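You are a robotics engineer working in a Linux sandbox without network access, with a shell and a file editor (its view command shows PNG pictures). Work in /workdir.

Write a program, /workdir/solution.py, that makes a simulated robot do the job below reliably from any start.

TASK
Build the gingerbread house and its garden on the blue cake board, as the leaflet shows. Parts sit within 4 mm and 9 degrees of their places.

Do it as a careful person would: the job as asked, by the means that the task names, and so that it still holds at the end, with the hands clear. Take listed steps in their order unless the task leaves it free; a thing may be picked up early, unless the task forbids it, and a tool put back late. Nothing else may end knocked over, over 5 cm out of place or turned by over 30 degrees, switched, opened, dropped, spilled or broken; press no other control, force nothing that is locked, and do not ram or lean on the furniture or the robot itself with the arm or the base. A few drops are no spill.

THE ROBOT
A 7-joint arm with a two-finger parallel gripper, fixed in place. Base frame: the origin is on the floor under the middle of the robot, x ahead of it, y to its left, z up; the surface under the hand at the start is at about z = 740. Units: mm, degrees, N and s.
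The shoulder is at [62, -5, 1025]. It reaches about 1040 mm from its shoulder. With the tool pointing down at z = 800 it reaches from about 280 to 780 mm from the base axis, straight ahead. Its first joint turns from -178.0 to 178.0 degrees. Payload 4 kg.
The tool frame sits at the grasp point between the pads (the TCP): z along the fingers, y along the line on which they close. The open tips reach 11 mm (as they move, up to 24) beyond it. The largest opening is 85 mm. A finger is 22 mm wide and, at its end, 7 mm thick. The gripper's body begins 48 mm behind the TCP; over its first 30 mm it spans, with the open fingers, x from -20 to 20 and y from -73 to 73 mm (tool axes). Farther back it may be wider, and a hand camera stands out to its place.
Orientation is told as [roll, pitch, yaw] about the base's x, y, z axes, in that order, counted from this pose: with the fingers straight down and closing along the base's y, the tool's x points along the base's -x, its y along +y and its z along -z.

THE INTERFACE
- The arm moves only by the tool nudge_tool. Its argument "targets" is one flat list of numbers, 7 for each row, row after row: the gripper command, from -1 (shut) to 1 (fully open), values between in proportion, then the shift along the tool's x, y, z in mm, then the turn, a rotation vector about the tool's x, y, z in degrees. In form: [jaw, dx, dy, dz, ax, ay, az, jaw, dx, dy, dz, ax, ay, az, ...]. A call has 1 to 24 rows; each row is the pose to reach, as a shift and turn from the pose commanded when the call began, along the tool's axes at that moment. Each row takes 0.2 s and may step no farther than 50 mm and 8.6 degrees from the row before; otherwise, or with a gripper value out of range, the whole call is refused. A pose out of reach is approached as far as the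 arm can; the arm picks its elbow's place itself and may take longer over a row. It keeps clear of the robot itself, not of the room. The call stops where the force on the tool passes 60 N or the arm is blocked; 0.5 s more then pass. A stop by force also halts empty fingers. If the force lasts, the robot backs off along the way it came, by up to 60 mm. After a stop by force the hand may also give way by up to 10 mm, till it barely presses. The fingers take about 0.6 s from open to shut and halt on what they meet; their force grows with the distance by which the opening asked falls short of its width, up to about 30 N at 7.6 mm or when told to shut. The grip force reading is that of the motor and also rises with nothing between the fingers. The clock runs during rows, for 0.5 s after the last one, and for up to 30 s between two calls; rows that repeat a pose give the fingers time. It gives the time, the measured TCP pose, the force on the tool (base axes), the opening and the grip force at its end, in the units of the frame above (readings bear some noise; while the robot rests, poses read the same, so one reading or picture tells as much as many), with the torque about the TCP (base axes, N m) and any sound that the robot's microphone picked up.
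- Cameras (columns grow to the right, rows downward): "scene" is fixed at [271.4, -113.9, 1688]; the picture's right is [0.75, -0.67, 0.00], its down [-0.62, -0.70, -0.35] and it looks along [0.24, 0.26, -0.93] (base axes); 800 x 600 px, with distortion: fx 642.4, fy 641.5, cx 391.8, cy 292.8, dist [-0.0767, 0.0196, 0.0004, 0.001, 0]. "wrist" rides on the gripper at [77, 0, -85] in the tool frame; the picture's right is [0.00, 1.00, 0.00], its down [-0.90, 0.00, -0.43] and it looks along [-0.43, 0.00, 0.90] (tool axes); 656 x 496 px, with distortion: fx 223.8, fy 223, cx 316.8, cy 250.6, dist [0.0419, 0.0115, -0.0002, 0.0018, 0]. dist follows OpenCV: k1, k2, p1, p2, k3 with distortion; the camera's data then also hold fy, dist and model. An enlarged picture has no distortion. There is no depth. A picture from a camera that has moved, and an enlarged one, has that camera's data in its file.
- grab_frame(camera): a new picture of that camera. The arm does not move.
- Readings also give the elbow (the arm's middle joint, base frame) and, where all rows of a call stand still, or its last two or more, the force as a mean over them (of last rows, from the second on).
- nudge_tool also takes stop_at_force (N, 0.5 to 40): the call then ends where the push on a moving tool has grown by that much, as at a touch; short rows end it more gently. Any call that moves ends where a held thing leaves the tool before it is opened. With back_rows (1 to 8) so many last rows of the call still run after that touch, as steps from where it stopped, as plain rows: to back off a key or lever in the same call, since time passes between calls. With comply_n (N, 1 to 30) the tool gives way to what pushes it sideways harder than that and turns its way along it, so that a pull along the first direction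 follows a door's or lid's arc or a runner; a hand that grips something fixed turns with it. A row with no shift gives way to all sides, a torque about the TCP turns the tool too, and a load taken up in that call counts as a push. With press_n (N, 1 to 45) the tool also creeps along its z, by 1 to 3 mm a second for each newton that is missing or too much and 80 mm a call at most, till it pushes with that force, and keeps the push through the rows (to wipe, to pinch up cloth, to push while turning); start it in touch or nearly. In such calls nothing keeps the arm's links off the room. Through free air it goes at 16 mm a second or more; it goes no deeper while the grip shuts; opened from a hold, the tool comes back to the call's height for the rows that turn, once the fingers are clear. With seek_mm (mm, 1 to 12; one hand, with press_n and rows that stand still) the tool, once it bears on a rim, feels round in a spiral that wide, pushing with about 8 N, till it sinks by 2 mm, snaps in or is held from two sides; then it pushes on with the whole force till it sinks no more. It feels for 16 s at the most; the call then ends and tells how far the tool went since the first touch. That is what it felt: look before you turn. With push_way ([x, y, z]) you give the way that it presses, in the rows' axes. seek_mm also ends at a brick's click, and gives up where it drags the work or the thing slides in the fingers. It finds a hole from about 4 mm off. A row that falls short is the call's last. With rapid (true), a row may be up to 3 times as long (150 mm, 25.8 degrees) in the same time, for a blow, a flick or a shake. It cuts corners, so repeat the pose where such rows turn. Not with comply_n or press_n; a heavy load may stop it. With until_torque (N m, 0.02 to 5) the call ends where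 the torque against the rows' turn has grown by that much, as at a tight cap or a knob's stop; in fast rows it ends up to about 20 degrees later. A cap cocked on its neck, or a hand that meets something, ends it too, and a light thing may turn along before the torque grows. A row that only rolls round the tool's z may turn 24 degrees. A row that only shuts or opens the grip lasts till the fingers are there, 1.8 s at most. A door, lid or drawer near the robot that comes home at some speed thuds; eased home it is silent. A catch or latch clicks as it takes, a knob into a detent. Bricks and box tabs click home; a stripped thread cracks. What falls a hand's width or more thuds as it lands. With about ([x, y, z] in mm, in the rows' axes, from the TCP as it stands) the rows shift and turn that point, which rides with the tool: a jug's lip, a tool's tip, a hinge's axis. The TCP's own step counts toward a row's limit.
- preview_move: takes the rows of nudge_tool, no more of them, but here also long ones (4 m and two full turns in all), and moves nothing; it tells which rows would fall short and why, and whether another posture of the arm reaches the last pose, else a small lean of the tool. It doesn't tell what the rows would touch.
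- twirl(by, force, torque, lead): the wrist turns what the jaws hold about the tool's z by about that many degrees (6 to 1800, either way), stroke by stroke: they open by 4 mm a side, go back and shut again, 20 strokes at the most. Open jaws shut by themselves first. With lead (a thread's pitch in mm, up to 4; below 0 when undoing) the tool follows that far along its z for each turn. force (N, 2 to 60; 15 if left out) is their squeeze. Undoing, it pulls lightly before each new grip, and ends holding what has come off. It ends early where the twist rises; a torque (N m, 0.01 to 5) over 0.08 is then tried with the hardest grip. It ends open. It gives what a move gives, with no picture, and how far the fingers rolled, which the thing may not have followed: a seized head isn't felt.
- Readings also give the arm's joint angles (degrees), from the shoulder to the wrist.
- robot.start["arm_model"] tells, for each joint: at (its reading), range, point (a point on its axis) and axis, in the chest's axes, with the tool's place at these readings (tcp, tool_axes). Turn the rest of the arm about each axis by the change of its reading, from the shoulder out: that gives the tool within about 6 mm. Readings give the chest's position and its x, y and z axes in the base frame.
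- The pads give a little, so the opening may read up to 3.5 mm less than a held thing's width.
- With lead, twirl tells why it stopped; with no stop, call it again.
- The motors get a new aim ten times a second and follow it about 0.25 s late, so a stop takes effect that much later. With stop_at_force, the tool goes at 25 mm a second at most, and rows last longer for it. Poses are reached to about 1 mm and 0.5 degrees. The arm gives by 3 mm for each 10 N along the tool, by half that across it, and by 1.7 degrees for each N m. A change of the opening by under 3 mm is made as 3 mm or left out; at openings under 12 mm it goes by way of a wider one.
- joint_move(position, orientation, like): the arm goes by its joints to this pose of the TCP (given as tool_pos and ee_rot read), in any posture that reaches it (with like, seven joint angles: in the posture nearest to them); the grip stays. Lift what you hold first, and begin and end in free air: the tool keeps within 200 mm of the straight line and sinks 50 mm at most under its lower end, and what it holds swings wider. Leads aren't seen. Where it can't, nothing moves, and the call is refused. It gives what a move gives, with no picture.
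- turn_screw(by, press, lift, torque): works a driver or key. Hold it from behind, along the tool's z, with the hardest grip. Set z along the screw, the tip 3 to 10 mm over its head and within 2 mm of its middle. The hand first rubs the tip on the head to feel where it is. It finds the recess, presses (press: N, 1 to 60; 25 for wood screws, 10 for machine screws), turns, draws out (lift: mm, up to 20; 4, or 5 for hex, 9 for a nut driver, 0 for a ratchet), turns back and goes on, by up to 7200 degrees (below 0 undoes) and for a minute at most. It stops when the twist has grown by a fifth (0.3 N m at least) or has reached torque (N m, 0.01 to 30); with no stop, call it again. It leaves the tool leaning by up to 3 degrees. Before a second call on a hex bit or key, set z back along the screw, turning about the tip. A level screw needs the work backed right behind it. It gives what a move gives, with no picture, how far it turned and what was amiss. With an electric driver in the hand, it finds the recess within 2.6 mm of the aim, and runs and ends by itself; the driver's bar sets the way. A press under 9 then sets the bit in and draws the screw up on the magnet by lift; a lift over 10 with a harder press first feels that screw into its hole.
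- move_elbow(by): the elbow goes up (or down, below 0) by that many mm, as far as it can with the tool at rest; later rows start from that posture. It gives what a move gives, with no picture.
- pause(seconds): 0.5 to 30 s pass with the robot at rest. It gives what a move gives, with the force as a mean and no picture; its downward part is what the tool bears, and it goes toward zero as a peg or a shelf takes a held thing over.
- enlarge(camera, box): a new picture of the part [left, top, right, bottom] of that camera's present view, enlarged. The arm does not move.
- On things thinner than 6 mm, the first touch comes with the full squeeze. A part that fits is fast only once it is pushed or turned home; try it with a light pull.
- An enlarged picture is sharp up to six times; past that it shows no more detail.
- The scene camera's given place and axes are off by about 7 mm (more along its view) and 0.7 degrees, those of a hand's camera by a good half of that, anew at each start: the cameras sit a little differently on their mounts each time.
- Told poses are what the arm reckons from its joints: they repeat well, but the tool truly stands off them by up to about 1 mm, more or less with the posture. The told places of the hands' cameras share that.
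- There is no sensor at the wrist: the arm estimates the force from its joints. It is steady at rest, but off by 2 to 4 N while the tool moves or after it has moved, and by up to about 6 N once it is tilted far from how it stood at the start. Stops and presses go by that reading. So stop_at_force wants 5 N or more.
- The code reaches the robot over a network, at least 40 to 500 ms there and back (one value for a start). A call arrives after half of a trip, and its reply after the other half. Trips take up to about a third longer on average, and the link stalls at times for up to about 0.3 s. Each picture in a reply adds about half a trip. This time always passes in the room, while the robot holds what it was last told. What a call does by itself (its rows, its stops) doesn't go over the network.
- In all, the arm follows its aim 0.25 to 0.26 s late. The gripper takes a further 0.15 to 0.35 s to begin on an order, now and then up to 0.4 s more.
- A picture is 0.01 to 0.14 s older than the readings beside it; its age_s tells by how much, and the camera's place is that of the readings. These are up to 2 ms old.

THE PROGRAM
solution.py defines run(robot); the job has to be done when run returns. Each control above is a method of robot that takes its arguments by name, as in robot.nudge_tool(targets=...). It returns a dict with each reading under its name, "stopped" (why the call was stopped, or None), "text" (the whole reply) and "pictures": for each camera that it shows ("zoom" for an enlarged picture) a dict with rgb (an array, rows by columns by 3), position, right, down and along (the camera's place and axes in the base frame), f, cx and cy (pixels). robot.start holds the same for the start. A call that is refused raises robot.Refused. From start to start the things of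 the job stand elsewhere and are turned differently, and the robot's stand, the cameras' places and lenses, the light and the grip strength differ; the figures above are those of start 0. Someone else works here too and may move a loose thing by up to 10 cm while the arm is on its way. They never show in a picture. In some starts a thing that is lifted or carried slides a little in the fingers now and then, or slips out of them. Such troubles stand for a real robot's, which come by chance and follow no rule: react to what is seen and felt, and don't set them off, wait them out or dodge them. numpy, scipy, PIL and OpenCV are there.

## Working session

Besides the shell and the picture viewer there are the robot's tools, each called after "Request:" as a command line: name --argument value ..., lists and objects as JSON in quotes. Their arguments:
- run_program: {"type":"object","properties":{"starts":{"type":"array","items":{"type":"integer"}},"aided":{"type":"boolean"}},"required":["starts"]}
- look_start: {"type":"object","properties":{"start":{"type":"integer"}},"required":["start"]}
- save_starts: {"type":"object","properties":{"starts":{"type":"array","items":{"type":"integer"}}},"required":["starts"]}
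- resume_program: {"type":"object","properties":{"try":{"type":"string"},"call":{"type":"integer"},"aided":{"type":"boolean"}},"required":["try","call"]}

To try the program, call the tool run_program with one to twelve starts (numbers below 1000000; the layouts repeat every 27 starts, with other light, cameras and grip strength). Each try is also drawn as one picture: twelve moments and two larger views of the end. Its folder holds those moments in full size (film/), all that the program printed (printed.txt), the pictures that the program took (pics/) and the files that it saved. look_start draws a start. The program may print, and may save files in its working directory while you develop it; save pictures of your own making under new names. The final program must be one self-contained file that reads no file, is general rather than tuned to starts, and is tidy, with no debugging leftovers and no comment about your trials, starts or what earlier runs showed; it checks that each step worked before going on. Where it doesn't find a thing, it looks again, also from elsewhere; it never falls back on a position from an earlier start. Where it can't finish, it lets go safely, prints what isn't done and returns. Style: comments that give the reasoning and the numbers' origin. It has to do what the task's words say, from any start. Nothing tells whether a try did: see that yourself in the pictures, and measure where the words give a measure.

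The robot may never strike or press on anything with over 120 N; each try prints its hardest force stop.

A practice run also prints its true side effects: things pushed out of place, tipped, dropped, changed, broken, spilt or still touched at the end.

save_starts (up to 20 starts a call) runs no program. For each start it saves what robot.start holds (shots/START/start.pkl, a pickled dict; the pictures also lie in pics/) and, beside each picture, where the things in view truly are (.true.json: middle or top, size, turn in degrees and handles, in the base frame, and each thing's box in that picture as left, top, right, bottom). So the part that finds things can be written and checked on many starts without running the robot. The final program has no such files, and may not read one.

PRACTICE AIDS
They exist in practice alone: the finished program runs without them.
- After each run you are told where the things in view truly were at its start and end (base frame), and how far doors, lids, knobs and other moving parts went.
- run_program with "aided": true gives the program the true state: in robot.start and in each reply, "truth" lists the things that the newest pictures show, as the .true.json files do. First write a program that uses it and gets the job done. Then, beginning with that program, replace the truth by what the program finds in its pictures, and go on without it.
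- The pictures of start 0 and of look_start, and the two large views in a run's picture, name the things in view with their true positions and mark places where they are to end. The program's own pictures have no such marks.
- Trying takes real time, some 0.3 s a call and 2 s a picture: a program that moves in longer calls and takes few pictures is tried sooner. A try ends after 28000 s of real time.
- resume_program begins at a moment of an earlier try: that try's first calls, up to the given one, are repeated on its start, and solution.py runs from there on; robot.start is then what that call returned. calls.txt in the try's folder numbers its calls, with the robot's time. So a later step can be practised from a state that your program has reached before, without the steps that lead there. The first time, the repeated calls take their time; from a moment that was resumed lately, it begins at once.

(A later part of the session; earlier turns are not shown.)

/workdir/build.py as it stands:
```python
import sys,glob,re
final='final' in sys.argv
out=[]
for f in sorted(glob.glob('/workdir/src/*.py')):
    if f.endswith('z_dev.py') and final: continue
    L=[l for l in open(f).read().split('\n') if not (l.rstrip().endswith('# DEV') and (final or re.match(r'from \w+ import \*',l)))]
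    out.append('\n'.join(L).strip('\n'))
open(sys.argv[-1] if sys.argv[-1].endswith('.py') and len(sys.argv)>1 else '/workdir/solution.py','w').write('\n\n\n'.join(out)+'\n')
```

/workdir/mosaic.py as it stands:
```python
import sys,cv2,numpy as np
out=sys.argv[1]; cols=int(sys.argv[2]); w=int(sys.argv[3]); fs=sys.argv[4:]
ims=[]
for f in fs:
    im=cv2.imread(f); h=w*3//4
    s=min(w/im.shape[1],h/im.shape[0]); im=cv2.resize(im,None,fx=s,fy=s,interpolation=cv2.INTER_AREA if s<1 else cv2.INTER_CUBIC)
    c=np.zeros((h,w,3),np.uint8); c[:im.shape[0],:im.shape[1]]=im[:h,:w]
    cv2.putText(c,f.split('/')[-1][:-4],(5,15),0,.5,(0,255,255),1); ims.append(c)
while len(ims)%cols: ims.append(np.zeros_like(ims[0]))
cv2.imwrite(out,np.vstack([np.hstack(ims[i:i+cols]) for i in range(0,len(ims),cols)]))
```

Request:
run_program --starts '[2,3,0,44]' --aided true

```text
start 2: the program ran to its end; ended at 930 s after 441 calls; force stops 0; side effects: none; picture: runs/024_start2/film.png
truly, at the start (base frame, mm): blue cake board middle [508.0, 214.0, 754.0], turned 10.0 degrees; gingerbread window gable middle [603.0, 438.0, 803.0], turned -90.0 degrees; gingerbread door gable middle [648.0, 438.0, 803.0], turned -90.0 degrees; gingerbread side piece middle [378.0, 438.0, 781.0], turned -90.0 degrees; gingerbread side piece middle [423.0, 438.0, 781.0], turned -90.0 degrees; gingerbread roof piece middle [478.0, -18.0, 762.0], turned 0.0 degrees; gingerbread roof piece middle [570.0, -18.0, 762.0], turned 0.0 degrees; gingerbread chimney middle [648.0, -18.0, 768.0], turned -90.0 degrees; forked tree half middle [513.0, 438.0, 783.0], turned -90.0 degrees; pointed tree half middle [558.0, 438.0, 793.0], turned -90.0 degrees; gingerbread figure middle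 [468.0, 438.0, 783.0], turned -90.0 degrees; red lollipop middle [647.0, -66.0, 784.0], turned -90.0 degrees; yellow lollipop middle [650.0, 27.0, 784.0], turned -90.0 degrees; gingerbread fence middle [373.0, -18.0, 766.0], turned -90.0 degrees; gingerbread fence middle [415.0, -18.0, 766.0], turned -90.0 degrees; flat holder middle [513.0, -18.0, 752.0], turned -90.0 degrees
truly, at the end (base frame, mm): blue cake board middle [508.0, 214.0, 754.0], turned 10.0 degrees; gingerbread window gable middle [491.0, 304.0, 807.0], turned -170.0 degrees; gingerbread door gable middle [505.0, 227.0, 807.0], turned -170.0 degrees; gingerbread roof piece middle [461.0, 259.0, 847.0], turned 10.0 degrees; gingerbread roof piece middle [535.0, 272.0, 847.0], turned 10.0 degrees; gingerbread chimney middle [498.0, 266.0, 875.0], turned 10.0 degrees; forked tree half middle [426.0, 167.0, 787.0], turned -170.0 degrees; pointed tree half middle [426.0, 167.0, 797.0], turned -80.0 degrees; gingerbread figure middle [590.0, 198.0, 790.0], turned -170.0 degrees; red lollipop middle [494.0, 150.0, 788.0], turned -50.0 degrees; yellow lollipop middle [544.0, 161.0, 788.0], turned -65.0 degrees; gingerbread fence middle [453.0, 105.0, 770.0], turned 10.0 degrees; gingerbread fence middle [596.0, 130.0, 770.0], turned 10.0 degrees; flat holder middle [510.0, -18.0, 752.0], turned -90.0 degrees; peg block middle [380.0, -180.0, 760.0], turned -90.0 degrees; folded t-shirt middle [563.0, -203.0, 771.0], turned -89.0 degrees
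pointed tree half: the arm was stopped: stopped in row 7: the force on the tool changed by as much as was asked; the commanded pose now lies on the row's line, as far along as the tool got
pointed tree half: the arm was stopped: stopped in row 10: the force on the tool changed by as much as was asked; the commanded pose now lies on the row's line, as far along as the tool got
pointed tree half: the arm was stopped: stopped in row 10: the force on the tool changed by as much as was asked; the commanded pose now lies on the row's line, as far along as the tool got
All parts are in their places.

start 3: the program ran to its end; ended at 1258 s after 631 calls; force stops 0; side effects: none; picture: runs/024_start3/film.png
truly, at the start (base frame, mm): blue cake board middle [293.0, 503.0, 754.0], turned -46.0 degrees; gingerbread window gable middle [161.0, 723.0, 803.0], turned -44.0 degrees; gingerbread door gable middle [192.0, 755.0, 803.0], turned -44.0 degrees; gingerbread side piece middle [3.0, 562.0, 781.0], turned -44.0 degrees; gingerbread side piece middle [35.0, 594.0, 781.0], turned -44.0 degrees; gingerbread roof piece middle [421.0, 325.0, 762.0], turned 45.0 degrees; gingerbread roof piece middle [486.0, 390.0, 762.0], turned 45.0 degrees; gingerbread chimney middle [542.0, 446.0, 768.0], turned -45.0 degrees; forked tree half middle [98.0, 659.0, 783.0], turned -44.0 degrees; pointed tree half middle [129.0, 691.0, 793.0], turned -44.0 degrees; gingerbread figure middle [66.0, 626.0, 783.0], turned -44.0 degrees; red lollipop middle [574.0, 411.0, 784.0], turned -45.0 degrees; yellow lollipop middle [511.0, 479.0, 784.0], turned -45.0 degrees; gingerbread fence middle [347.0, 251.0, 766.0], turned -45.0 degrees; gingerbread fence middle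 [377.0, 281.0, 766.0], turned -45.0 degrees; peg block middle [467.0, 142.0, 760.0], turned -45.0 degrees
truly, at the end (base frame, mm): blue cake board middle [293.0, 503.0, 754.0], turned -46.0 degrees; gingerbread window gable middle [358.0, 566.0, 807.0], turned -46.0 degrees; gingerbread door gable middle [303.0, 512.0, 807.0], turned -46.0 degrees; gingerbread roof piece middle [305.0, 566.0, 847.0], turned 134.0 degrees; gingerbread roof piece middle [357.0, 512.0, 847.0], turned 134.0 degrees; gingerbread chimney middle [331.0, 539.0, 875.0], turned -46.0 degrees; forked tree half middle [209.0, 544.0, 787.0], turned -46.0 degrees; pointed tree half middle [209.0, 544.0, 797.0], turned -136.0 degrees; gingerbread figure middle [329.0, 423.0, 787.0], turned -46.0 degrees; red lollipop middle [236.0, 481.0, 788.0], turned 79.0 degrees; yellow lollipop middle [268.0, 447.0, 788.0], turned -41.0 degrees; gingerbread fence middle [172.0, 487.0, 770.0], turned 134.0 degrees; gingerbread fence middle [273.0, 383.0, 770.0], turned 134.0 degrees; flat holder middle [446.0, 350.0, 752.0], turned -45.0 degrees; leaflet middle [443.0, 761.0, 873.0], turned -46.0 degrees; folded t-shirt middle [612.0, 255.0, 771.0], turned -44.0 degrees
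Stopped: too many setbacks. Not in place: .

start 0: the program ran to its end; ended at 839 s after 379 calls; force stops 0; side effects: none; picture: runs/024_start0/film.png
truly, at the start (base frame, mm): blue cake board middle [528.0, 159.0, 754.0], turned -86.0 degrees; gingerbread window gable middle [572.0, 387.0, 803.0], turned -90.0 degrees; gingerbread door gable middle [617.0, 387.0, 803.0], turned -90.0 degrees; gingerbread side piece middle [347.0, 389.0, 781.0], turned -90.0 degrees; gingerbread side piece middle [392.0, 389.0, 781.0], turned -90.0 degrees; gingerbread roof piece middle [428.0, -68.0, 762.0], turned 0.0 degrees; gingerbread roof piece middle [520.0, -68.0, 762.0], turned 0.0 degrees; gingerbread chimney middle [655.0, -58.0, 751.0], turned 106.0 degrees; forked tree half middle [482.0, 388.0, 783.0], turned -90.0 degrees; pointed tree half middle [527.0, 388.0, 793.0], turned -90.0 degrees; gingerbread figure middle [437.0, 388.0, 783.0], turned -90.0 degrees; red lollipop middle [582.0, -94.0, 758.0], turned -14.0 degrees; yellow lollipop middle [599.0, -23.0, 784.0], turned -90.0 degrees; gingerbread fence middle [323.0, -68.0, 766.0], turned -90.0 degrees; gingerbread fence middle [365.0, -68.0, 766.0], turned -90.0 degrees; slotted holder middle [482.0, 388.0, 749.0], turned -90.0 degrees
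truly, at the end (base frame, mm): blue cake board middle [528.0, 159.0, 754.0], turned -86.0 degrees; gingerbread window gable middle [619.0, 165.0, 807.0], turned -86.0 degrees; gingerbread door gable middle [541.0, 159.0, 807.0], turned -86.0 degrees; gingerbread side piece middle [584.0, 119.0, 785.0], turned -176.0 degrees; gingerbread roof piece middle [577.0, 199.0, 847.0], turned -86.0 degrees; gingerbread roof piece middle [584.0, 125.0, 847.0], turned 94.0 degrees; forked tree half middle [490.0, 243.0, 787.0], turned 95.0 degrees; pointed tree half middle [490.0, 244.0, 797.0], turned -175.0 degrees; gingerbread figure middle [437.0, 388.0, 783.0], turned -90.0 degrees; red lollipop middle [585.0, -95.0, 757.0], turned -15.0 degrees; yellow lollipop middle [600.0, -24.0, 784.0], turned -90.0 degrees; gingerbread fence middle [323.0, -68.0, 766.0], turned -90.0 degrees; gingerbread fence middle [365.0, -68.0, 766.0], turned -90.0 degrees; folded t-shirt middle [513.0, -255.0, 771.0], turned -91.0 degrees; flat holder middle [463.0, -68.0, 752.0], turned -90.0 degrees; folded t-shirt middle [512.0, -252.0, 750.0], turned -93.0 degrees
red lollipop: the fingers didn't close on it
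red lollipop: the arm was stopped: stopped in row 3: the force on the tool changed by as much as was asked; the commanded pose now lies on the row's line, as far along as the tool got
red lollipop: the arm fell short of its aim
red lollipop: the arm fell short of its aim
red lollipop: there is no clear way there
red lollipop: there is no clear way there
Stopped: too many setbacks. Not in place: red lollipop, yellow lollipop, figure, left fence, right fence.

start 44: the program ran to its end; ended at 854 s after 414 calls; force stops 0; side effects: none; picture: runs/024_start44/film.png
truly, at the start (base frame, mm): blue cake board middle [238.0, 464.0, 754.0], turned 38.0 degrees; gingerbread window gable middle [160.0, 700.0, 803.0], turned -47.0 degrees; gingerbread door gable middle [193.0, 731.0, 803.0], turned -47.0 degrees; gingerbread side piece middle [-4.0, 546.0, 781.0], turned -47.0 degrees; gingerbread side piece middle [28.0, 577.0, 781.0], turned -47.0 degrees; gingerbread roof piece middle [386.0, 290.0, 762.0], turned 45.0 degrees; gingerbread roof piece middle [451.0, 355.0, 762.0], turned 45.0 degrees; gingerbread chimney middle [551.0, 424.0, 758.0], turned -45.0 degrees; forked tree half middle [94.0, 638.0, 783.0], turned -47.0 degrees; pointed tree half middle [127.0, 669.0, 793.0], turned -47.0 degrees; gingerbread figure middle [61.0, 608.0, 783.0], turned -47.0 degrees; red lollipop middle [508.0, 463.0, 752.0], turned 143.0 degrees; yellow lollipop middle [486.0, 411.0, 760.0], turned 119.0 degrees; gingerbread fence middle [312.0, 216.0, 766.0], turned -45.0 degrees; gingerbread fence middle [341.0, 245.0, 766.0], turned -45.0 degrees; peg block middle [431.0, 106.0, 760.0], turned -45.0 degrees
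truly, at the end (base frame, mm): blue cake board middle [238.0, 464.0, 754.0], turned 38.0 degrees; gingerbread window gable middle [182.0, 536.0, 807.0], turned -142.0 degrees; gingerbread door gable middle [230.0, 474.0, 807.0], turned -142.0 degrees; gingerbread side piece middle [172.0, 478.0, 785.0], turned -52.0 degrees; gingerbread roof piece middle [176.0, 482.0, 847.0], turned 38.0 degrees; gingerbread roof piece middle [235.0, 528.0, 847.0], turned 38.0 degrees; gingerbread chimney middle [205.0, 505.0, 875.0], turned 38.0 degrees; forked tree half middle [188.0, 385.0, 787.0], turned -142.0 degrees; pointed tree half middle [188.0, 385.0, 797.0], turned -52.0 degrees; gingerbread figure middle [61.0, 608.0, 783.0], turned -47.0 degrees; red lollipop middle [253.0, 402.0, 788.0], turned -87.0 degrees; yellow lollipop middle [289.0, 454.0, 778.0], turned -173.0 degrees; gingerbread fence middle [312.0, 216.0, 766.0], turned -45.0 degrees; gingerbread fence middle [341.0, 245.0, 766.0], turned -45.0 degrees; flat holder middle [411.0, 315.0, 752.0], turned -45.0 degrees; slotted holder middle [94.0, 638.0, 749.0], turned -47.0 degrees
red lollipop: the arm was stopped: stopped in row 6: the force on the tool changed by as much as was asked; the commanded pose now lies on the row's line, as far along as the tool got
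yellow lollipop: it isn't where it was
yellow lollipop: no grip can take it there
yellow lollipop: no grip can take it there
yellow lollipop: no grip can take it there
Stopped: too many setbacks. Not in place: yellow lollipop, figure, left fence, right fence.
```

```bash
cd /workdir && for n in 2 3; do echo == $n; grep -v "   arm" runs/024_start$n/log.txt | grep -E "left |plan|SETBACK|MOVED|slid" | grep -vE "confirm|study" | cut -c1-150; done
```

```text
== 2
[85/28] plan window gable 0.25 board w 7.00 tilts 15.02 14.94
[134/29] MOVED gingerbread window gable [491.0, 303.0, 807.0] -169.00 0 pic 15
[138/30] left 2.15 0.51 TRUE [-1.4 -1.4  0.8] tilt 0
[138/30] plan door gable 0.41 board w 7.00 tilts 15.01 15.00
[179/31] MOVED gingerbread door gable [505.0, 227.0, 807.0] -170.00 0 pic 20
[183/32] left 2.10 0.05 TRUE [-0.7  0.1  0.8] tilt 0
[183/32] plan left side piece 0.01 board w 7.00 tilts 0.19 0.00
[206/33] slid? q0.96/0.92 n40 [-2.67  0.36  7.09  0.08  1.43  0.17] true-est [ 2.5 -0.8  5.2] tilt 0/1 yaw -80.0/100
[222/34] MOVED gingerbread side piece [455.0, 258.0, 785.0] -80.00 0 pic 25
[226/34] left 0.80 0.55 TRUE [-0.1 -0.1  0.8] tilt 0
[226/34] plan right side piece 0.01 board w 7.00 tilts 0.16 0.00
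[248/35] slid? q0.92/0.89 n33 [-5.14  0.58  0.78  0.04  7.78 -0.2 ] true-est [ 2.1 -0.3 -1. ] tilt 1/8 yaw -80.0/100
[264/36] MOVED gingerbread side piece [542.0, 274.0, 785.0] -80.00 0 pic 30
[268/37] left 1.74 0.73 TRUE [-0.6  0.6  0.8] tilt 0
[268/39] plan left roof 1.78 board w 17.70 tilts 14.67 25.95
[300/40] MOVED gingerbread roof piece [461.0, 259.0, 847.0] 10.00 38 pic 35
[304/41] left 1.54 0.41 TRUE [-1.7 -0.2  0.6] tilt 38
[304/44] plan right roof 2.29 board w 17.70 tilts 14.66 23.00
[335/45] MOVED gingerbread roof piece [535.0, 272.0, 847.0] 10.00 38 pic 40
[338/46] left 0.65 0.29 TRUE [-0.3 -0.1  0.6] tilt 38
[338/46] plan chimney 0.04 board w 22 tilts 0.25 0.00
[360/47] slid? q0.97/1.00 n29 [-2.94 -0.04  2.52  0.25  6.6   0.01] true-est [-3.8  1.3  1.5] tilt 0/6 yaw 10.0/-170
[370/48] MOVED gingerbread chimney [500.0, 265.0, 876.0] 10.00 5 pic 45
[374/48] left 4.39 4.80 TRUE [ 0.9 -1.   2. ] tilt 5
[379/49] plan chimney 0.37 board w 22 tilts 14.74 20.00
[401/50] MOVED gingerbread chimney [498.0, 266.0, 875.0] 10.00 0 pic 52
[404/50] left 2.93 0.73 TRUE [-0.9  0.3  1. ] tilt 0
[404/50] plan forked tree half 0.40 board w 7.00 tilts 0.28 0.00
[434/51] slid? q0.86/0.76 n33 [-3.43  0.54  6.51 -0.19  2.5  -0.02] true-est [3.2 0.3 6.4] tilt 1/2 yaw -170.0/10
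[445/52] MOVED forked tree half [426.0, 167.0, 790.0] -170.00 7 pic 58
[451/52] left 4.78 7.05 TRUE [0.2 0.3 3.8] tilt 7
[464/53] plan forked tree half 0.36 board w 7.00 tilts 7.77 15.00
[490/54] slid? q0.96/0.87 n59 [-1.2   0.52  3.58 -0.09  0.81  0.34] true-est [ 2.1 -0.6  1.6] tilt 0/1 yaw -170.0/10
[501/55] MOVED forked tree half [426.0, 167.0, 787.0] -170.00 0 pic 65
[505/55] left 1.37 0.68 TRUE [0.2 0.2 0.8] tilt 0
[505/56] plan pointed tree half 1.10 board w 7.00 tilts 0.08 0.00
[531/57] slid? q0.94/0.92 n42 [  1.35   0.65   6.48   0.04 -10.54   0.19] true-est [ 2.  -0.4  5.7] tilt 1/11 yaw -80.0/100
[536/58] slid? q0.85/0.75 n53 [-2.22  0.71 11.33 -0.04 -1.23  0.28] true-est [ 2.1  0.  10.3] tilt 10/9 yaw -80.0/100
[543/58] SETBACK pointed tree half the arm was stopped: stopped in row 7: the force on the tool changed by as much as was asked; the commanded pose no
[559/62] plan pointed tree half 0.30 board w 7.00 tilts 0.57 0.00
[567/63] slid? q0.84/0.80 n48 [-2.71  0.57 15.52 -0.08 -3.87  0.29] true-est [ 0.7 -0.  19.1] tilt 4/3 yaw -80.0/100
[571/64] slid? q0.98/0.97 n33 [-6.8   0.18 18.94 -0.03 -5.5   0.33] true-est [ 4.3 -1.1 22.4] tilt 2/2 yaw -80.0/100
[578/64] SETBACK pointed tree half the arm was stopped: stopped in row 10: the force on the tool changed by as much as was asked; the commanded pose n
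[586/64] MOVED pointed tree half [402.0, 6.0, 1060.0] -179.00 9 pic 77
[590/64] MOVED pointed tree half [370.0, 155.0, 1059.0] -157.00 9 pic 78
[594/64] MOVED pointed tree half [284.0, 282.0, 1060.0] -135.00 9 pic 79
[594/68] plan pointed tree half 0.26 board w 7.00 tilts 0.57 0.00
[602/68] MOVED pointed tree half [425.0, 170.0, 905.0] -80.00 6 pic 80
[602/68] slid? q0.91/0.88 n33 [ -2.7    0.19  17.31  -0.15 -13.87   0.32] true-est [-0.2 -0.7 27. ] tilt 6/9 yaw -80.0/100
[607/69] MOVED pointed tree half [426.0, 168.0, 865.0] -80.00 3 pic 81
[611/69] SETBACK pointed tree half the arm was stopped: stopped in row 10: the force on the tool changed by as much as was asked; the commanded pose n
[620/69] MOVED pointed tree half [368.0, 155.0, 1062.0] -157.00 7 pic 83
[625/73] plan pointed tree half 0.23 board w 7.00 tilts 0.57 0.00
[634/73] MOVED pointed tree half [425.0, 167.0, 906.0] -80.00 2 pic 85
[638/73] MOVED pointed tree half [425.0, 167.0, 868.0] -80.00 3 pic 86
[645/73] MOVED pointed tree half [426.0, 167.0, 797.0] -80.00 0 pic 87
[651/74] left 0.63 0.62 TRUE [0.2 0.3 0.8] tilt 0
[651/74] plan red lollipop 0.00 board w 22 tilts 2.95 0.00
[671/75] slid? q0.78/0.15 n81 [-1.95  0.68  3.15 -0.66  4.11  0.31] true-est [ 2.3 -0.4  1.9] tilt 1/4 yaw -50.0/40
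[674/76] slid? q0.80/0.19 n80 [-3.38  0.58  5.25 -0.55  3.04 -0.46] true-est [ 3.4 -1.5  4.2] tilt 0/1 yaw -50.0/41
[682/76] MOVED red lollipop [494.0, 150.0, 788.0] -50.00 6 pic 92
[685/77] left 3.19 4.70 TRUE [-0.5 -2.   1. ] tilt 6
[685/77] plan yellow lollipop 0.01 board w 22 tilts 4.01 0.00
[700/78] slid? q0.78/0.35 n82 [-1.78  0.79  2.96 -0.43  2.77 -0.04] true-est [ 2.7 -0.6  2.7] tilt 1/3 yaw -65.0/25
[703/79] slid? q0.80/0.15 n81 [-1.87  0.71  2.68 -0.44  1.51 -0.03] true-est [ 2.9 -0.5  2.9] tilt 0/1 yaw -65.0/25
[710/79] MOVED yellow lollipop [544.0, 161.0, 788.0] -65.00 5 pic 97
[713/79] left 2.60 5.03 TRUE [2.  0.3 1. ] tilt 5
[713/79] plan figure 0.00 board w 7.00 tilts 0.22 0.00
[737/80] slid? q0.75/0.69 n40 [-2.65  0.44  6.84  0.07 -0.38  0.21] true-est [ 2.6 -1.   5.6] tilt 1/1 yaw -170.0/10
[749/81] MOVED gingerbread figure [590.0, 198.0, 790.0] -170.00 11 pic 102
[756/81] left 1.68 3.40 TRUE [-5.   0.6  3.1] tilt 11
[756/82] plan left fence 0.14 board w 7.00 tilts 1.94 0.00
[797/82] MOVED gingerbread fence [453.0, 105.0, 770.0] 10.00 0 pic 107
[803/83] left 1.45 0.76 TRUE [-0.4  1.4  0.2] tilt 0
[803/83] plan right fence 0.14 board w 7.00 tilts 1.28 0.00
[829/83] MOVED flat holder [510.0, -18.0, 752.0] -90.00 0 pic 110
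[829/84] slid? q0.96/0.93 n31 [-2.23  0.66  6.41 -0.02  5.07  0.18] true-est [-2.8 -0.1  4.4] tilt 0/5 yaw 10.0/-170
[840/84] MOVED gingerbread fence [596.0, 130.0, 770.0] 10.00 0 pic 112
[848/85] left 1.63 0.42 TRUE [-0.8  1.1  0.2] tilt 0
== 3
[79/28] plan window gable 0.37 board w 7.00 tilts 15.03 15.01
[116/29] MOVED gingerbread window gable [359.0, 566.0, 807.0] -46.00 0 pic 15
[120/30] left 1.76 0.16 TRUE [ 1.  -0.8  0.8] tilt 0
[120/30] plan door gable 1.19 board w 7.00 tilts 30.03 30.00
[153/31] MOVED gingerbread door gable [303.0, 512.0, 807.0] -46.00 0 pic 20
[158/32] left 2.10 0.16 TRUE [0.6 0.2 0.8] tilt 0
[158/32] plan left side piece 0.00 board w 7.00 tilts 0.36 0.00
[183/33] slid? q0.93/0.25 n40 [ 2.62 -0.41 -1.52 -0.23 -3.43 -0.1 ] true-est [-1.9 -0.9 -1. ] tilt 0/4 yaw -136.0/44
[186/34] slid? q0.98/0.75 n45 [-1.47 -0.42 -1.14 -0.22  1.99 -0.11] true-est [ 0.  -0.3 -1. ] tilt 0/2 yaw -136.0/44
[198/35] MOVED gingerbread side piece [300.0, 572.0, 785.0] -136.00 0 pic 25
[202/35] left 1.78 0.48 TRUE [-0.   0.6  0.8] tilt 0
[202/35] plan right side piece 0.00 board w 7.00 tilts 0.05 0.00
[227/36] slid? q0.90/0.00 n41 [-1.97 -0.35 -0.49  0.06  1.75 -0.14] true-est [ 0.7 -0.3 -0.5] tilt 0/2 yaw -136.0/44
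[231/37] slid? q0.93/0.25 n41 [ 2.29 -0.35 -1.34  0.06 -3.72 -0.14] true-est [-1.5 -0.6 -2.1] tilt 0/4 yaw -136.0/44
[243/38] MOVED gingerbread side piece [362.0, 509.0, 785.0] -136.00 0 pic 30
[261/40] left 1.44 0.36 TRUE [-0.5  0.9  0.8] tilt 0
[261/43] plan left roof 2.22 board w 17.70 tilts 15.22 25.95
[292/44] MOVED gingerbread roof piece [305.0, 566.0, 847.0] 134.00 38 pic 37
[296/45] left 0.68 1.01 TRUE [0.2 0.  0.6] tilt 38
[296/46] plan right roof 1.21 board w 17.70 tilts 0.35 38.00
[323/47] MOVED gingerbread roof piece [357.0, 512.0, 847.0] 134.00 38 pic 42
[326/48] left 1.09 0.20 TRUE [ 1.4 -0.6  0.6] tilt 38
[326/48] plan chimney 0.05 board w 22 tilts 0.23 0.00
[363/49] MOVED gingerbread chimney [331.0, 539.0, 875.0] 134.00 0 pic 47
[367/49] left 2.91 0.94 TRUE [ 0.8 -0.3  1. ] tilt 0
[367/49] plan forked tree half 0.24 board w 7.00 tilts 0.09 0.00
[393/50] MOVED forked tree half [208.0, 544.0, 790.0] -46.00 7 pic 52
[400/51] left 4.82 7.37 TRUE [0.3 0.4 3.8] tilt 7
[414/52] plan forked tree half 0.21 board w 7.00 tilts 7.76 15.00
[449/53] MOVED forked tree half [209.0, 543.0, 787.0] -45.00 0 pic 59
[455/53] left 1.72 0.29 TRUE [1.7 0.4 0.8] tilt 0
[455/54] plan pointed tree half 1.69 board w 7.00 tilts 15.09 15.00
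[485/55] MOVED pointed tree half [209.0, 544.0, 797.0] -136.00 0 pic 64
[492/55] left 2.22 0.31 TRUE [1.1 1.  0.8] tilt 0
[492/56] plan red lollipop 0.00 board w 22 tilts 1.87 0.00
[508/57] slid? q0.75/0.24 n80 [-3.67 -0.44  3.92 -0.27  1.46  0.59] true-est [ 2.8 -0.8  3.4] tilt 1/1 yaw 0.0/89
[511/58] slid? q0.73/0.10 n67 [ 1.99 -0.36 -0.37 -0.09 -5.42 -0.13] true-est [ 0.1 -0.9 -1.2] tilt 2/5 yaw 0.0/90
[518/58] MOVED red lollipop [235.0, 479.0, 788.0] 0.00 2 pic 69
[529/59] left 2.07 0.58 TRUE [0.9 0.4 1. ] tilt 2
[529/60] plan yellow lollipop 0.09 board w 22 tilts 4.21 0.00
[546/61] slid? q0.78/0.14 n83 [-4.39 -0.49  3.62  0.03  2.41  0.62] true-est [3.6 2.3 3.1] tilt 0/2 yaw -75.0/14
[553/61] MOVED yellow lollipop [266.0, 443.0, 788.0] -75.00 6 pic 76
[558/62] left 3.02 5.03 TRUE [-0.3 -2.6  1. ] tilt 6
[558/62] plan figure 0.02 board w 7.00 tilts 0.30 0.00
[589/63] MOVED gingerbread figure [327.0, 426.0, 791.0] -46.00 11 pic 81
[595/63] left 3.51 11.32 TRUE [-4.2  0.9  4.1] tilt 11
[604/64] plan figure 0.27 board w 7.00 tilts 3.48 15.00
[626/65] MOVED gingerbread figure [329.0, 423.0, 787.0] -46.00 0 pic 88
[631/65] left 1.08 0.36 TRUE [-0.6  0.3  0.1] tilt 0
[631/65] plan left fence 0.14 board w 7.00 tilts 0.64 0.00
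[669/66] slid? q1.00/1.00 n41 [ 0.44 -0.46 -0.43  0.03 -1.9   0.17] true-est [ 0.3 -0.2 -1.8] tilt 0/2 yaw 134.0/-46
[679/67] MOVED gingerbread fence [172.0, 486.0, 770.0] 134.00 0 pic 93
[686/67] left 1.93 0.35 TRUE [0.6 0.6 0.2] tilt 0
[686/67] plan right fence 0.15 board w 7.00 tilts 0.04 0.00
[727/68] MOVED gingerbread fence [273.0, 383.0, 770.0] 134.00 0 pic 98
[730/69] left 2.19 0.58 TRUE [-1.2  0.8  0.2] tilt 0
[773/79] plan chimney 0.16 board w 22 tilts 0.44 0.00
[805/81] left 3.19 0.54 TRUE [ 0.7 -0.3  1. ] tilt 0
[816/82] plan yellow lollipop 0.01 board w 22 tilts 5.93 0.00
[829/83] slid? q0.76/0.22 n82 [ 0.55 -0.02 -0.32 -0.21 -0.5   0.03] true-est [-0.9 -0.9 -2.4] tilt 1/1 yaw -80.0/44
[832/84] slid? q0.79/0.17 n74 [ 0.25  0.01  0.16 -0.03 -0.37  0.02] true-est [-0.7 -0.7 -1.3] tilt 1/0 yaw -79.0/45
[838/84] MOVED yellow lollipop [266.0, 446.0, 788.0] -79.00 5 pic 122
[849/85] left 2.99 3.49 TRUE [-2.4 -0.4  1. ] tilt 5
[868/90] plan chimney 0.50 board w 32 tilts 0.40 0.00
[895/92] left 2.71 0.87 TRUE [ 0.8 -1.7  1. ] tilt 0
[936/100] plan chimney 0.52 board w 22 tilts 0.43 0.00
[963/101] left 3.77 0.66 TRUE [ 0.7 -0.3  1. ] tilt 0
[1005/111] plan red lollipop 0.05 board w 22 tilts 9.07 0.00
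[1020/111] slid? q0.75/0.25 n76 [-1.31 -0.34  3.42  4.95 -4.28  0.22] true-est [1.  1.9 3.9] tilt 6/7 yaw 78.0/-1
[1023/112] slid? q0.68/0.49 n83 [-4.57 -0.4   4.93  5.54  5.29 -0.13] true-est [1.4 1.8 3.9] tilt 0/9 yaw 78.0/0
[1046/115] left 2.46 4.33 TRUE [0.2 2.6 1. ] tilt 3
[1067/121] plan yellow lollipop 0.06 board w 22 tilts 12.49 0.00
[1081/122] slid? q0.77/0.15 n72 [ 2.71 -0.39 -2.61  6.87 -7.36 -0.01] true-est [ 0.7 -0.9 -3.8] tilt 8/10 yaw -95.0/-16
[1084/123] slid? q0.76/0.24 n84 [ 0.14 -0.48  0.14  8.04  0.58 -0.61] true-est [ 0.2 -1.9 -0.3] tilt 4/8 yaw -95.0/-14
[1086/124] slid? q0.78/0.15 n70 [  0.95  -0.49  -0.61   5.9  -12.08   0.37] true-est [ 0.4  2.4 -1.2] tilt 2/7 yaw -96.0/-17
[1093/124] MOVED yellow lollipop [268.0, 448.0, 788.0] -95.00 6 pic 177
[1112/127] left 3.71 5.81 TRUE [-2.4  2.4  1. ] tilt 6
[1175/140] plan yellow lollipop 0.06 board w 22 tilts 6.07 0.00
[1192/141] slid? q0.76/0.28 n67 [ 5.78 -0.24  5.19 -0.03 -7.16 -0.36] true-est [ 0.8 -2.7  2.1] tilt 1/7 yaw -42.0/-45
[1194/141] slid? q0.79/0.16 n75 [ 4.91 -0.25 -1.61  0.03 -5.52 -0.4 ] true-est [ 0.8 -1.2 -4.4] tilt 4/8 yaw -41.0/-45
[1197/142] slid? q0.79/0.13 n76 [ 4.83 -0.31 -1.52 -0.08 -5.16 -0.55] true-est [ 0.9 -0.8 -4.9] tilt 1/5 yaw -41.0/-45
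[1207/143] left 2.51 2.60 TRUE [-1.7  1.7  1. ] tilt 2
[1226/148] plan chimney 0.52 board w 22 tilts 0.45 0.00
[1255/149] left 3.14 0.48 TRUE [ 0.8 -0.3  1. ] tilt 0
```

View /workdir/runs/024_start2/film.png

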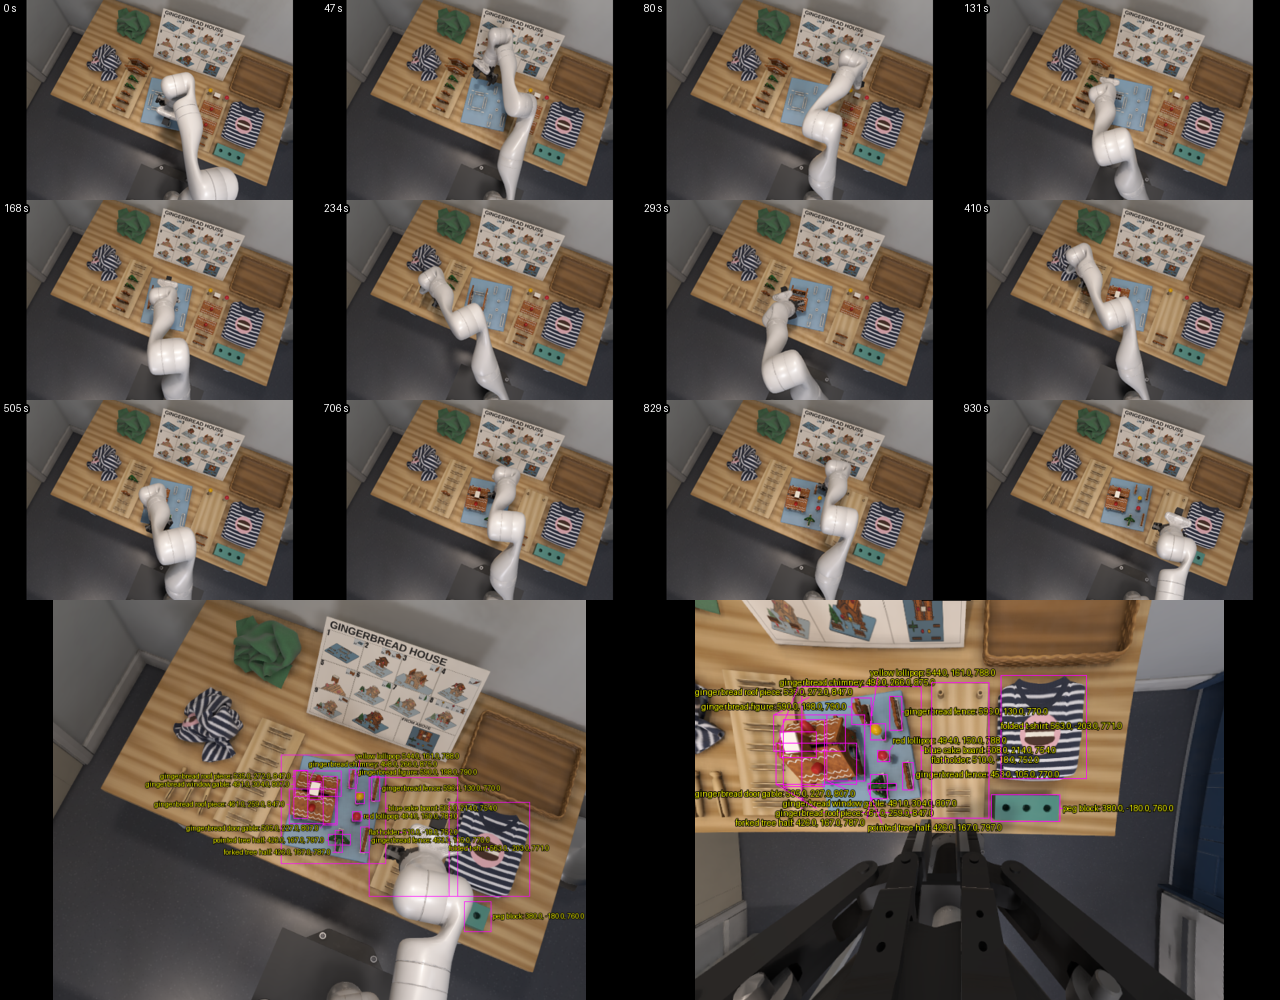

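```bash
cd /workdir && sed -n '/^\[367.*plan forked/,/^\[414.*plan forked/p' runs/024_start3/log.txt | cut -c1-200;  sed -n '/^\[558.*plan figure/,/^\[595.*left/p' runs/024_start3/log.txt | cut -c1-200 | tail -22
```

```text
[367/49] plan forked tree half 0.24 board w 7.00 tilts 0.09 0.00
[371/50]    arm [96.9, 658.2, 861.8] [0.2, -0.1, -44.3] o18.1 g0.0 F[2.0, -1.5, 1.2] q[81, 59, -17, 47, 15, 76, 42]   [ 0.11 -0.39 -0.26 -0.13 -0.15 -0.24]
[371/50] confirm forked tree half q0.98/0.44 n57 at [ 98.  658.1 750.5] ypr [135.7  -0.1  -0.1]
[371/50] take true-est [ 0.6 -0.7 -0.5] tilt 0/0 yaw -44.0/136
[374/50]    arm [97.6, 657.8, 816.7] [0.2, -0.1, -44.4] o18.1 g0.1 F[0.9, -0.4, 2.8] q[81, 61, -17, 50, 16, 70, 41]   [ 0.12 -0.39 -0.13 -0.09 -0.17  0.08]
[376/50]    arm [97.7, 657.8, 816.7] [0.2, 0.0, -44.4] o12.7 g0.0 F[1.1, -0.5, 2.8] q[81, 61, -17, 50, 16, 70, 41]   [ 0.03 -0.24 -0.1  -0.09 -0.06  0.07]
[377/50]    arm [97.7, 657.8, 816.7] [0.2, 0.0, -44.4] o8.1 g0.0 F[0.9, -0.4, 3.0] q[81, 61, -17, 50, 16, 70, 41]   [ 0.02 -0.19 -0.08 -0.08 -0.05  0.07]
[377/50] pinch 7.00 0.10 8.10 0.00
[378/50]    arm [97.8, 657.8, 816.7] [0.2, -0.1, -44.4] o12.7 g0.0 F[1.0, -0.6, 3.0] q[81, 61, -17, 50, 16, 70, 41]   [-0.06 -0.08 -0.07 -0.08 -0.15  0.06]
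[379/50]    arm [97.8, 657.7, 816.7] [0.2, -0.1, -44.4] o6.8 g3.1 F[1.0, -0.6, 3.0] q[81, 61, -17, 50, 16, 70, 41]   [-0.11 -0.14 -0.05 -0.07 -0.14  0.06]
[379/50] pinch 7.00 0.40 6.80 3.10
[383/50]    arm [207.0, 543.1, 846.8] [0.0, 0.1, -45.6] o6.8 g3.6 F[1.3, -1.1, 1.6] q[65, 46, -18, 77, 16, 59, 49]   [-0.56  0.16  0.58  0.09  0.27 -0.12]
[383/50] hold q0.91/0.68 n52 [ 0.03 -0.32  0.09 -0.02  0.08 -0.1 ] true-est [ 0.8 -0.3 -0.7] tilt 0/0 yaw -46.0/135
[383/50] board q0.80/0.49 n464 at [293.5 501.8 753.3] ypr [-45.6  -0.   -0. ]
[385/50]    arm [208.4, 543.4, 834.3] [0.0, 0.1, -45.6] o6.8 g4.3 F[0.2, -1.2, 2.3] q[65, 48, -18, 78, 16, 58, 48]   [ 0.14  0.28  0.04 -0.02  0.18 -0.14]
[385/50] hold q0.91/0.36 n43 [ 0.15 -0.33  0.14  0.03  0.17 -0.12] true-est [ 0.1 -0.4 -0.5] tilt 0/0 yaw -46.0/135
[385/50] board q0.81/0.64 n468 at [294.3 500.9 753.1] ypr [-45.6   0.    0. ]
[385/50] off by 1.87 0.29
[390/50]    arm [208.0, 543.3, 822.5] [0.1, 0.1, -45.4] o6.8 g4.1 F[-0.6, 1.1, 4.3] q[66, 48, -17, 78, 15, 56, 49]   [ 1.71  0.1  -2.82 -0.07  0.27 -0.32]
[390/50] seated 3.63 0.42
[391/50]    arm [209.3, 541.6, 820.0] [0.1, 0.1, -45.9] o18.1 g0.1 F[2.2, -1.1, 0.2] q[65, 48, -17, 79, 15, 55, 49]   [-1.4  -0.17  1.78 -0.07  0.25  0.2 ]
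[393/50]    arm [209.3, 541.9, 865.4] [0.1, 0.1, -45.9] o18.1 g0.1 F[1.4, -2.4, -0.2] q[65, 45, -18, 76, 14, 61, 49]   [-0.6   0.1   0.32 -0.06  0.23  0.19]
[393/50] MOVED forked tree half [208.0, 544.0, 790.0] -46.00 7 pic 52
[397/51]    arm [206.5, 540.8, 868.3] [-6.4, -8.4, -94.5] o18.1 g0.1 F[-0.7, -0.5, 1.5] q[69, 50, -8, 63, 1, 77, 10]   [ 0.11  1.05  1.75 -0.14 -0.12 -0.09]
[400/51]    arm [202.1, 540.3, 874.8] [0.1, -20.0, -139.8] o18.1 g0.1 F[1.1, -1.0, 2.5] q[70, 56, 0, 52, -10, 90, -28]   [ 0.17 -0.09  0.06 -0.17  0.   -0.19]
[400/51] board q0.79/0.52 n474 at [293.7 501.9 753.2] ypr [-45.7   0.   -0. ]
[400/51] board q0.77/0.53 n276 at [294.  503.6 753.3] ypr [-45.7  -0.   -0. ]
[400/51] study forked tree half q0.98/0.77 n155 at [212.1 539.9 758.2] ypr [134.7   7.4  -0.5] true-est [ 1.7 -0.3 -0.7] tilt 7/7 yaw -46.0/135
[400/51] left 4.82 7.37 TRUE [0.3 0.4 3.8] tilt 7
[402/51]    arm [206.4, 537.3, 876.1] [0.1, -20.0, -139.8] o18.1 g0.0 F[-0.8, -0.1, 1.8] q[69, 56, 0, 52, -10, 90, -28]   [-0.3   0.19 -0.51 -0.17  0.   -0.19]
[409/52]    arm [213.3, 540.7, 876.2] [3.2, -6.1, -42.5] o18.1 g0.1 F[0.6, -0.1, 1.1] q[70, 44, -15, 75, 19, 64, 48]   [-0.44  0.04 -0.38  0.32  0.03 -0.03]
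[414/52]    arm [217.7, 544.1, 875.5] [-0.2, -19.9, 39.9] o18.1 g0.1 F[0.1, -0.4, -0.3] q[63, 39, -29, 94, 47, 46, 104]   [ 0.07  0.5  -0.    0.23  0.1   0.09]
[414/52] board q0.78/0.56 n326 at [293.9 503.3 753.3] ypr [-45.7  -0.   -0. ]
[414/52] board q0.80/0.59 n154 at [293.8 502.7 753.2] ypr [-45.3   0.   -0. ]
[414/52] study forked tree half q0.97/0.83 n211 at [211.9 539.7 758.2] ypr [134.1   7.2  -0.1] true-est [ 1.7 -0.3 -0.7] tilt 7/7 yaw -46.0/134
[414/52] plan forked tree half 0.21 board w 7.00 tilts 7.76 15.00
[572/62] pinch 7.00 0.10 6.80 0.60
[573/62]    arm [65.3, 627.1, 817.1] [-0.1, -0.1, -44.7] o12.7 g0.0 F[0.4, 0.3, 2.2] q[82, 57, -17, 60, 15, 65, 37]   [ 0.05  0.02 -0.09 -0.04 -0.06  0.08]
[575/62]    arm [65.3, 627.1, 817.1] [-0.1, -0.2, -44.7] o6.8 g3.7 F[0.3, 0.0, 2.3] q[82, 57, -17, 60, 15, 65, 37]   [ 0.04  0.02 -0.07 -0.04 -0.15  0.07]
[575/62] pinch 7.00 0.40 6.80 3.70
[579/62]    arm [328.7, 423.5, 847.5] [-0.1, -0.3, -45.4] o6.8 g3.0 F[0.5, 0.0, 2.9] q[47, 40, -18, 91, 15, 52, 65]   [ 0.15  0.28  0.9   0.15 -0.11 -0.34]
[579/62] hold q0.95/0.74 n37 [-0.28 -0.3   0.12 -0.   -0.11 -0.14] true-est [-1.  -1.  -0.3] tilt 0/0 yaw -45.0/135
[579/62] board q0.88/0.51 n354 at [292.1 503.3 753.2] ypr [-45.7   0.   -0. ]
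[582/62]    arm [328.4, 422.9, 835.4] [-0.1, 0.2, -45.9] o6.8 g2.6 F[-0.2, 0.4, 2.3] q[46, 41, -18, 92, 15, 50, 64]   [-0.14 -0.11 -0.03  0.1   0.09  0.1 ]
[582/62] hold q0.94/0.77 n32 [-0.28 -0.28  0.11  0.01  0.08 -0.13] true-est [-0.7 -0.7  0.1] tilt 0/0 yaw -46.0/134
[582/62] board q0.88/0.54 n351 at [292.1 503.3 753.3] ypr [-45.7  -0.   -0. ]
[582/62] off by 0.24 0.32
[586/63]    arm [327.4, 424.2, 821.8] [0.2, 0.1, -45.7] o6.8 g3.5 F[-0.7, 1.1, 4.3] q[47, 42, -18, 93, 16, 48, 64]   [ 1.45  0.14 -1.14 -0.19  0.18 -0.09]
[586/63] seated 2.13 0.27
[587/63]    arm [328.3, 423.1, 820.2] [-0.3, 0.0, -45.7] o18.1 g0.1 F[0.4, -0.2, 0.9] q[47, 42, -18, 92, 16, 48, 64]   [-0.7  -0.01  0.88  0.33  0.07 -0.08]
[589/63]    arm [328.2, 423.2, 865.5] [-0.3, 0.0, -45.7] o18.1 g0.1 F[-0.9, -0.4, -0.4] q[46, 38, -19, 90, 14, 55, 65]   [-0.47 -0.01  0.4   0.3   0.06 -0.08]
[589/63] MOVED gingerbread figure [327.0, 426.0, 791.0] -46.00 11 pic 81
[594/63]    arm [332.6, 426.9, 873.9] [-0.1, -20.2, 40.0] o18.1 g0.1 F[0.0, 0.4, -0.6] q[41, 31, -30, 109, 48, 33, 117]   [ 0.1   0.23 -0.04  0.1  -0.2   0.  ]
[595/63]    arm [333.2, 426.4, 873.3] [-0.1, -20.2, 40.0] o18.1 g0.1 F[0.1, 0.4, -0.3] q[46, 30, -22, 110, 41, 30, 123]   [ 0.16 -0.59  0.58  0.09 -0.19  0.  ]
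[595/63] board q0.87/0.60 n380 at [292.5 503.2 753.2] ypr [-45.7  -0.   -0. ]
[595/63] board q0.81/0.58 n163 at [292.5 503.4 753.3] ypr [-45.8  -0.    0. ]
[595/63] study figure q0.82/0.76 n137 at [331.6 420.4 756. ] ypr [134.3  11.3  -0.3] true-est [ 0.2 -0.8  2. ] tilt 11/11 yaw -46.0/134
[595/63] left 3.51 11.32 TRUE [-4.2  0.9  4.1] tilt 11
```

```bash
cd /workdir && (python replay.py runs/024_start3 330 & python replay.py runs/024_start2; wait); ls runs/024_start3/re | tr '\n' ' ' | cut -c1-3000
```

```text
limit
pointed tree half: the arm was stopped: stopped in row 7: the force on the tool changed by as much as was asked; the commanded pose now lies on the row's line, as far along as the tool got
pointed tree half: the arm was stopped: stopped in row 10: the force on the tool changed by as much as was asked; the commanded pose now lies on the row's line, as far along as the tool got
pointed tree half: the arm was stopped: stopped in row 10: the force on the tool changed by as much as was asked; the commanded pose now lies on the row's line, as far along as the tool got
All parts are in their places.
001_overview.jpg 001_stock.jpg 002_overview.jpg 002_stock.jpg 003_overview.jpg 003_stock.jpg 004_stock.jpg 005_stock.jpg 006_stock.jpg 007_stock.jpg 008_stock.jpg 009_stock.jpg 010_stock.jpg 011_stock.jpg 012_take_window_gable.jpg 013_put_window_gable.jpg 014_put_window_gable.jpg 015_study_window_gable.jpg 016_study_window_gable.jpg 017_take_door_gable.jpg 018_put_door_gable.jpg 019_put_door_gable.jpg 020_study_door_gable.jpg 021_study_door_gable.jpg 022_take_left_side_piece.jpg 023_put_left_side_piece.jpg 024_put_left_side_piece.jpg 025_study_left_side_piece.jpg 026_study_left_side_piece.jpg 027_take_right_side_piece.jpg 028_put_right_side_piece.jpg 029_put_right_side_piece.jpg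 030_study_right_side_piece.jpg 031_study_right_side_piece.jpg 032_study_right_side_piece.jpg 033_study_right_side_piece.jpg 034_take_left_roof.jpg 035_put_left_roof.jpg 036_put_left_roof.jpg 037_study_left_roof.jpg 038_study_left_roof.jpg 039_take_right_roof.jpg 040_put_right_roof.jpg 041_put_right_roof.jpg 042_study_right_roof.jpg 043_study_right_roof.jpg 044_take_chimney.jpg 045_put_chimney.jpg 046_put_chimney.jpg 047_study_chimney.jpg 048_study_chimney.jpg 049_take_forked_tree_half.jpg 050_put_forked_tree_half.jpg 051_put_forked_tree_half.jpg 052_study_forked_tree_half.jpg 053_study_forked_tree_half.jpg 054_study_forked_tree_half.jpg 055_study_forked_tree_half.jpg 056_take_forked_tree_half.jpg 057_put_forked_tree_half.jpg 058_put_forked_tree_half.jpg 059_study_forked_tree_half.jpg 060_study_forked_tree_half.jpg 061_take_pointed_tree_half.jpg 062_put_pointed_tree_half.jpg 063_put_pointed_tree_half.jpg 064_study_pointed_tree_half.jpg 065_study_pointed_tree_half.jpg 066_take_red_lollipop.jpg 067_put_red_lollipop.jpg 068_put_red_lollipop.jpg 069_study_red_lollipop.jpg 070_study_red_lollipop.jpg 071_study_red_lollipop.jpg 072_study_red_lollipop.jpg 073_take_yellow_lollipop.jpg 074_put_yellow_lollipop.jpg 075_put_yellow_lollipop.jpg 076_study_yellow_lollipop.jpg 077_study_yellow_lollipop.jpg 078_take_figure.jpg 079_put_figure.jpg 080_put_figure.jpg 081_study_figure.jpg 082_study_figure.jpg 083_study_figure.jpg 084_study_figure.jpg 085_take_figure.jpg 086_put_figure.jpg 087_put_figure.jpg 088_study_figure.jpg 089_study_figure.jpg 090_take_left_fence.jpg 091_put_left_fence.jpg 092_put_left_fence.jpg 093_study_left_fence.jpg 094_study_left_fence.jpg log.txt 
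```

```bash
cd /workdir && python mosaic.py /tmp/m.jpg 2 900 runs/024_start3/re/05[0123]_*.jpg; grep -E "seated|^\[[0-9/]*\] left|off by" runs/024_start3/log.txt | cut -c1-60 | paste - - - | head -20
```

```text
[109/29] off by 0.96 0.26	[113/29] seated 1.96 0.08	[120/30] left 1.76 0.16 TRUE [ 1.  -0.8  0.8] tilt 0
[146/31] off by 0.72 0.42	[150/31] seated 1.53 0.36	[158/32] left 2.10 0.16 TRUE [0.6 0.2 0.8] tilt 0
[186/34] off by 1.13 1.69	[195/35] seated 1.26 0.17	[202/35] left 1.78 0.48 TRUE [-0.   0.6  0.8] tilt 0
[231/38] off by 0.69 0.37	[240/38] seated 1.65 0.24	[261/40] left 1.44 0.36 TRUE [-0.5  0.9  0.8] tilt 0
[286/44] off by 0.58 0.21	[288/44] seated 0.68 0.22	[296/45] left 0.68 1.01 TRUE [0.2 0.  0.6] tilt 38
[317/47] off by 0.86 0.32	[320/47] seated 0.92 0.32	[326/48] left 1.09 0.20 TRUE [ 1.4 -0.6  0.6] tilt 38
[357/49] off by 0.40 0.40	[360/49] seated 1.39 0.40	[367/49] left 2.91 0.94 TRUE [ 0.8 -0.3  1. ] tilt 0
[385/50] off by 1.87 0.29	[390/50] seated 3.63 0.42	[400/51] left 4.82 7.37 TRUE [0.3 0.4 3.8] tilt 7
[441/53] off by 0.47 0.29	[445/53] seated 1.56 0.28	[455/53] left 1.72 0.29 TRUE [1.7 0.4 0.8] tilt 0
[477/55] off by 0.46 0.28	[481/55] seated 1.36 0.27	[492/55] left 2.22 0.31 TRUE [1.1 1.  0.8] tilt 0
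[511/58] off by 0.34 0.77	[514/58] seated 1.23 0.18	[529/59] left 2.07 0.58 TRUE [0.9 0.4 1. ] tilt 2
[546/61] off by 0.82 0.18	[550/61] seated 0.86 0.16	[558/62] left 3.02 5.03 TRUE [-0.3 -2.6  1. ] tilt 6
[582/62] off by 0.24 0.32	[586/63] seated 2.13 0.27	[595/63] left 3.51 11.32 TRUE [-4.2  0.9  4.1] tilt 11
[618/65] off by 0.61 0.22	[622/65] seated 0.38 0.23	[631/65] left 1.08 0.36 TRUE [-0.6  0.3  0.1] tilt 0
[672/67] off by 0.66 0.28	[676/67] seated 2.05 0.30	[686/67] left 1.93 0.35 TRUE [0.6 0.6 0.2] tilt 0
[719/68] off by 0.56 0.24	[723/68] seated 1.45 0.27	[730/69] left 2.19 0.58 TRUE [-1.2  0.8  0.2] tilt 0
[795/80] off by 0.62 0.87	[798/80] seated 2.99 0.15	[805/81] left 3.19 0.54 TRUE [ 0.7 -0.3  1. ] tilt 0
[832/84] off by 0.29 0.41	[835/84] seated 1.71 0.33	[849/85] left 2.99 3.49 TRUE [-2.4 -0.4  1. ] tilt 5
[885/91] off by 0.44 0.14	[888/91] seated 3.01 0.24	[895/92] left 2.71 0.87 TRUE [ 0.8 -1.7  1. ] tilt 0
[954/100] off by 0.79 1.09	[957/100] seated 3.21 0.12	[963/101] left 3.77 0.66 TRUE [ 0.7 -0.3  1. ] tilt 0
```

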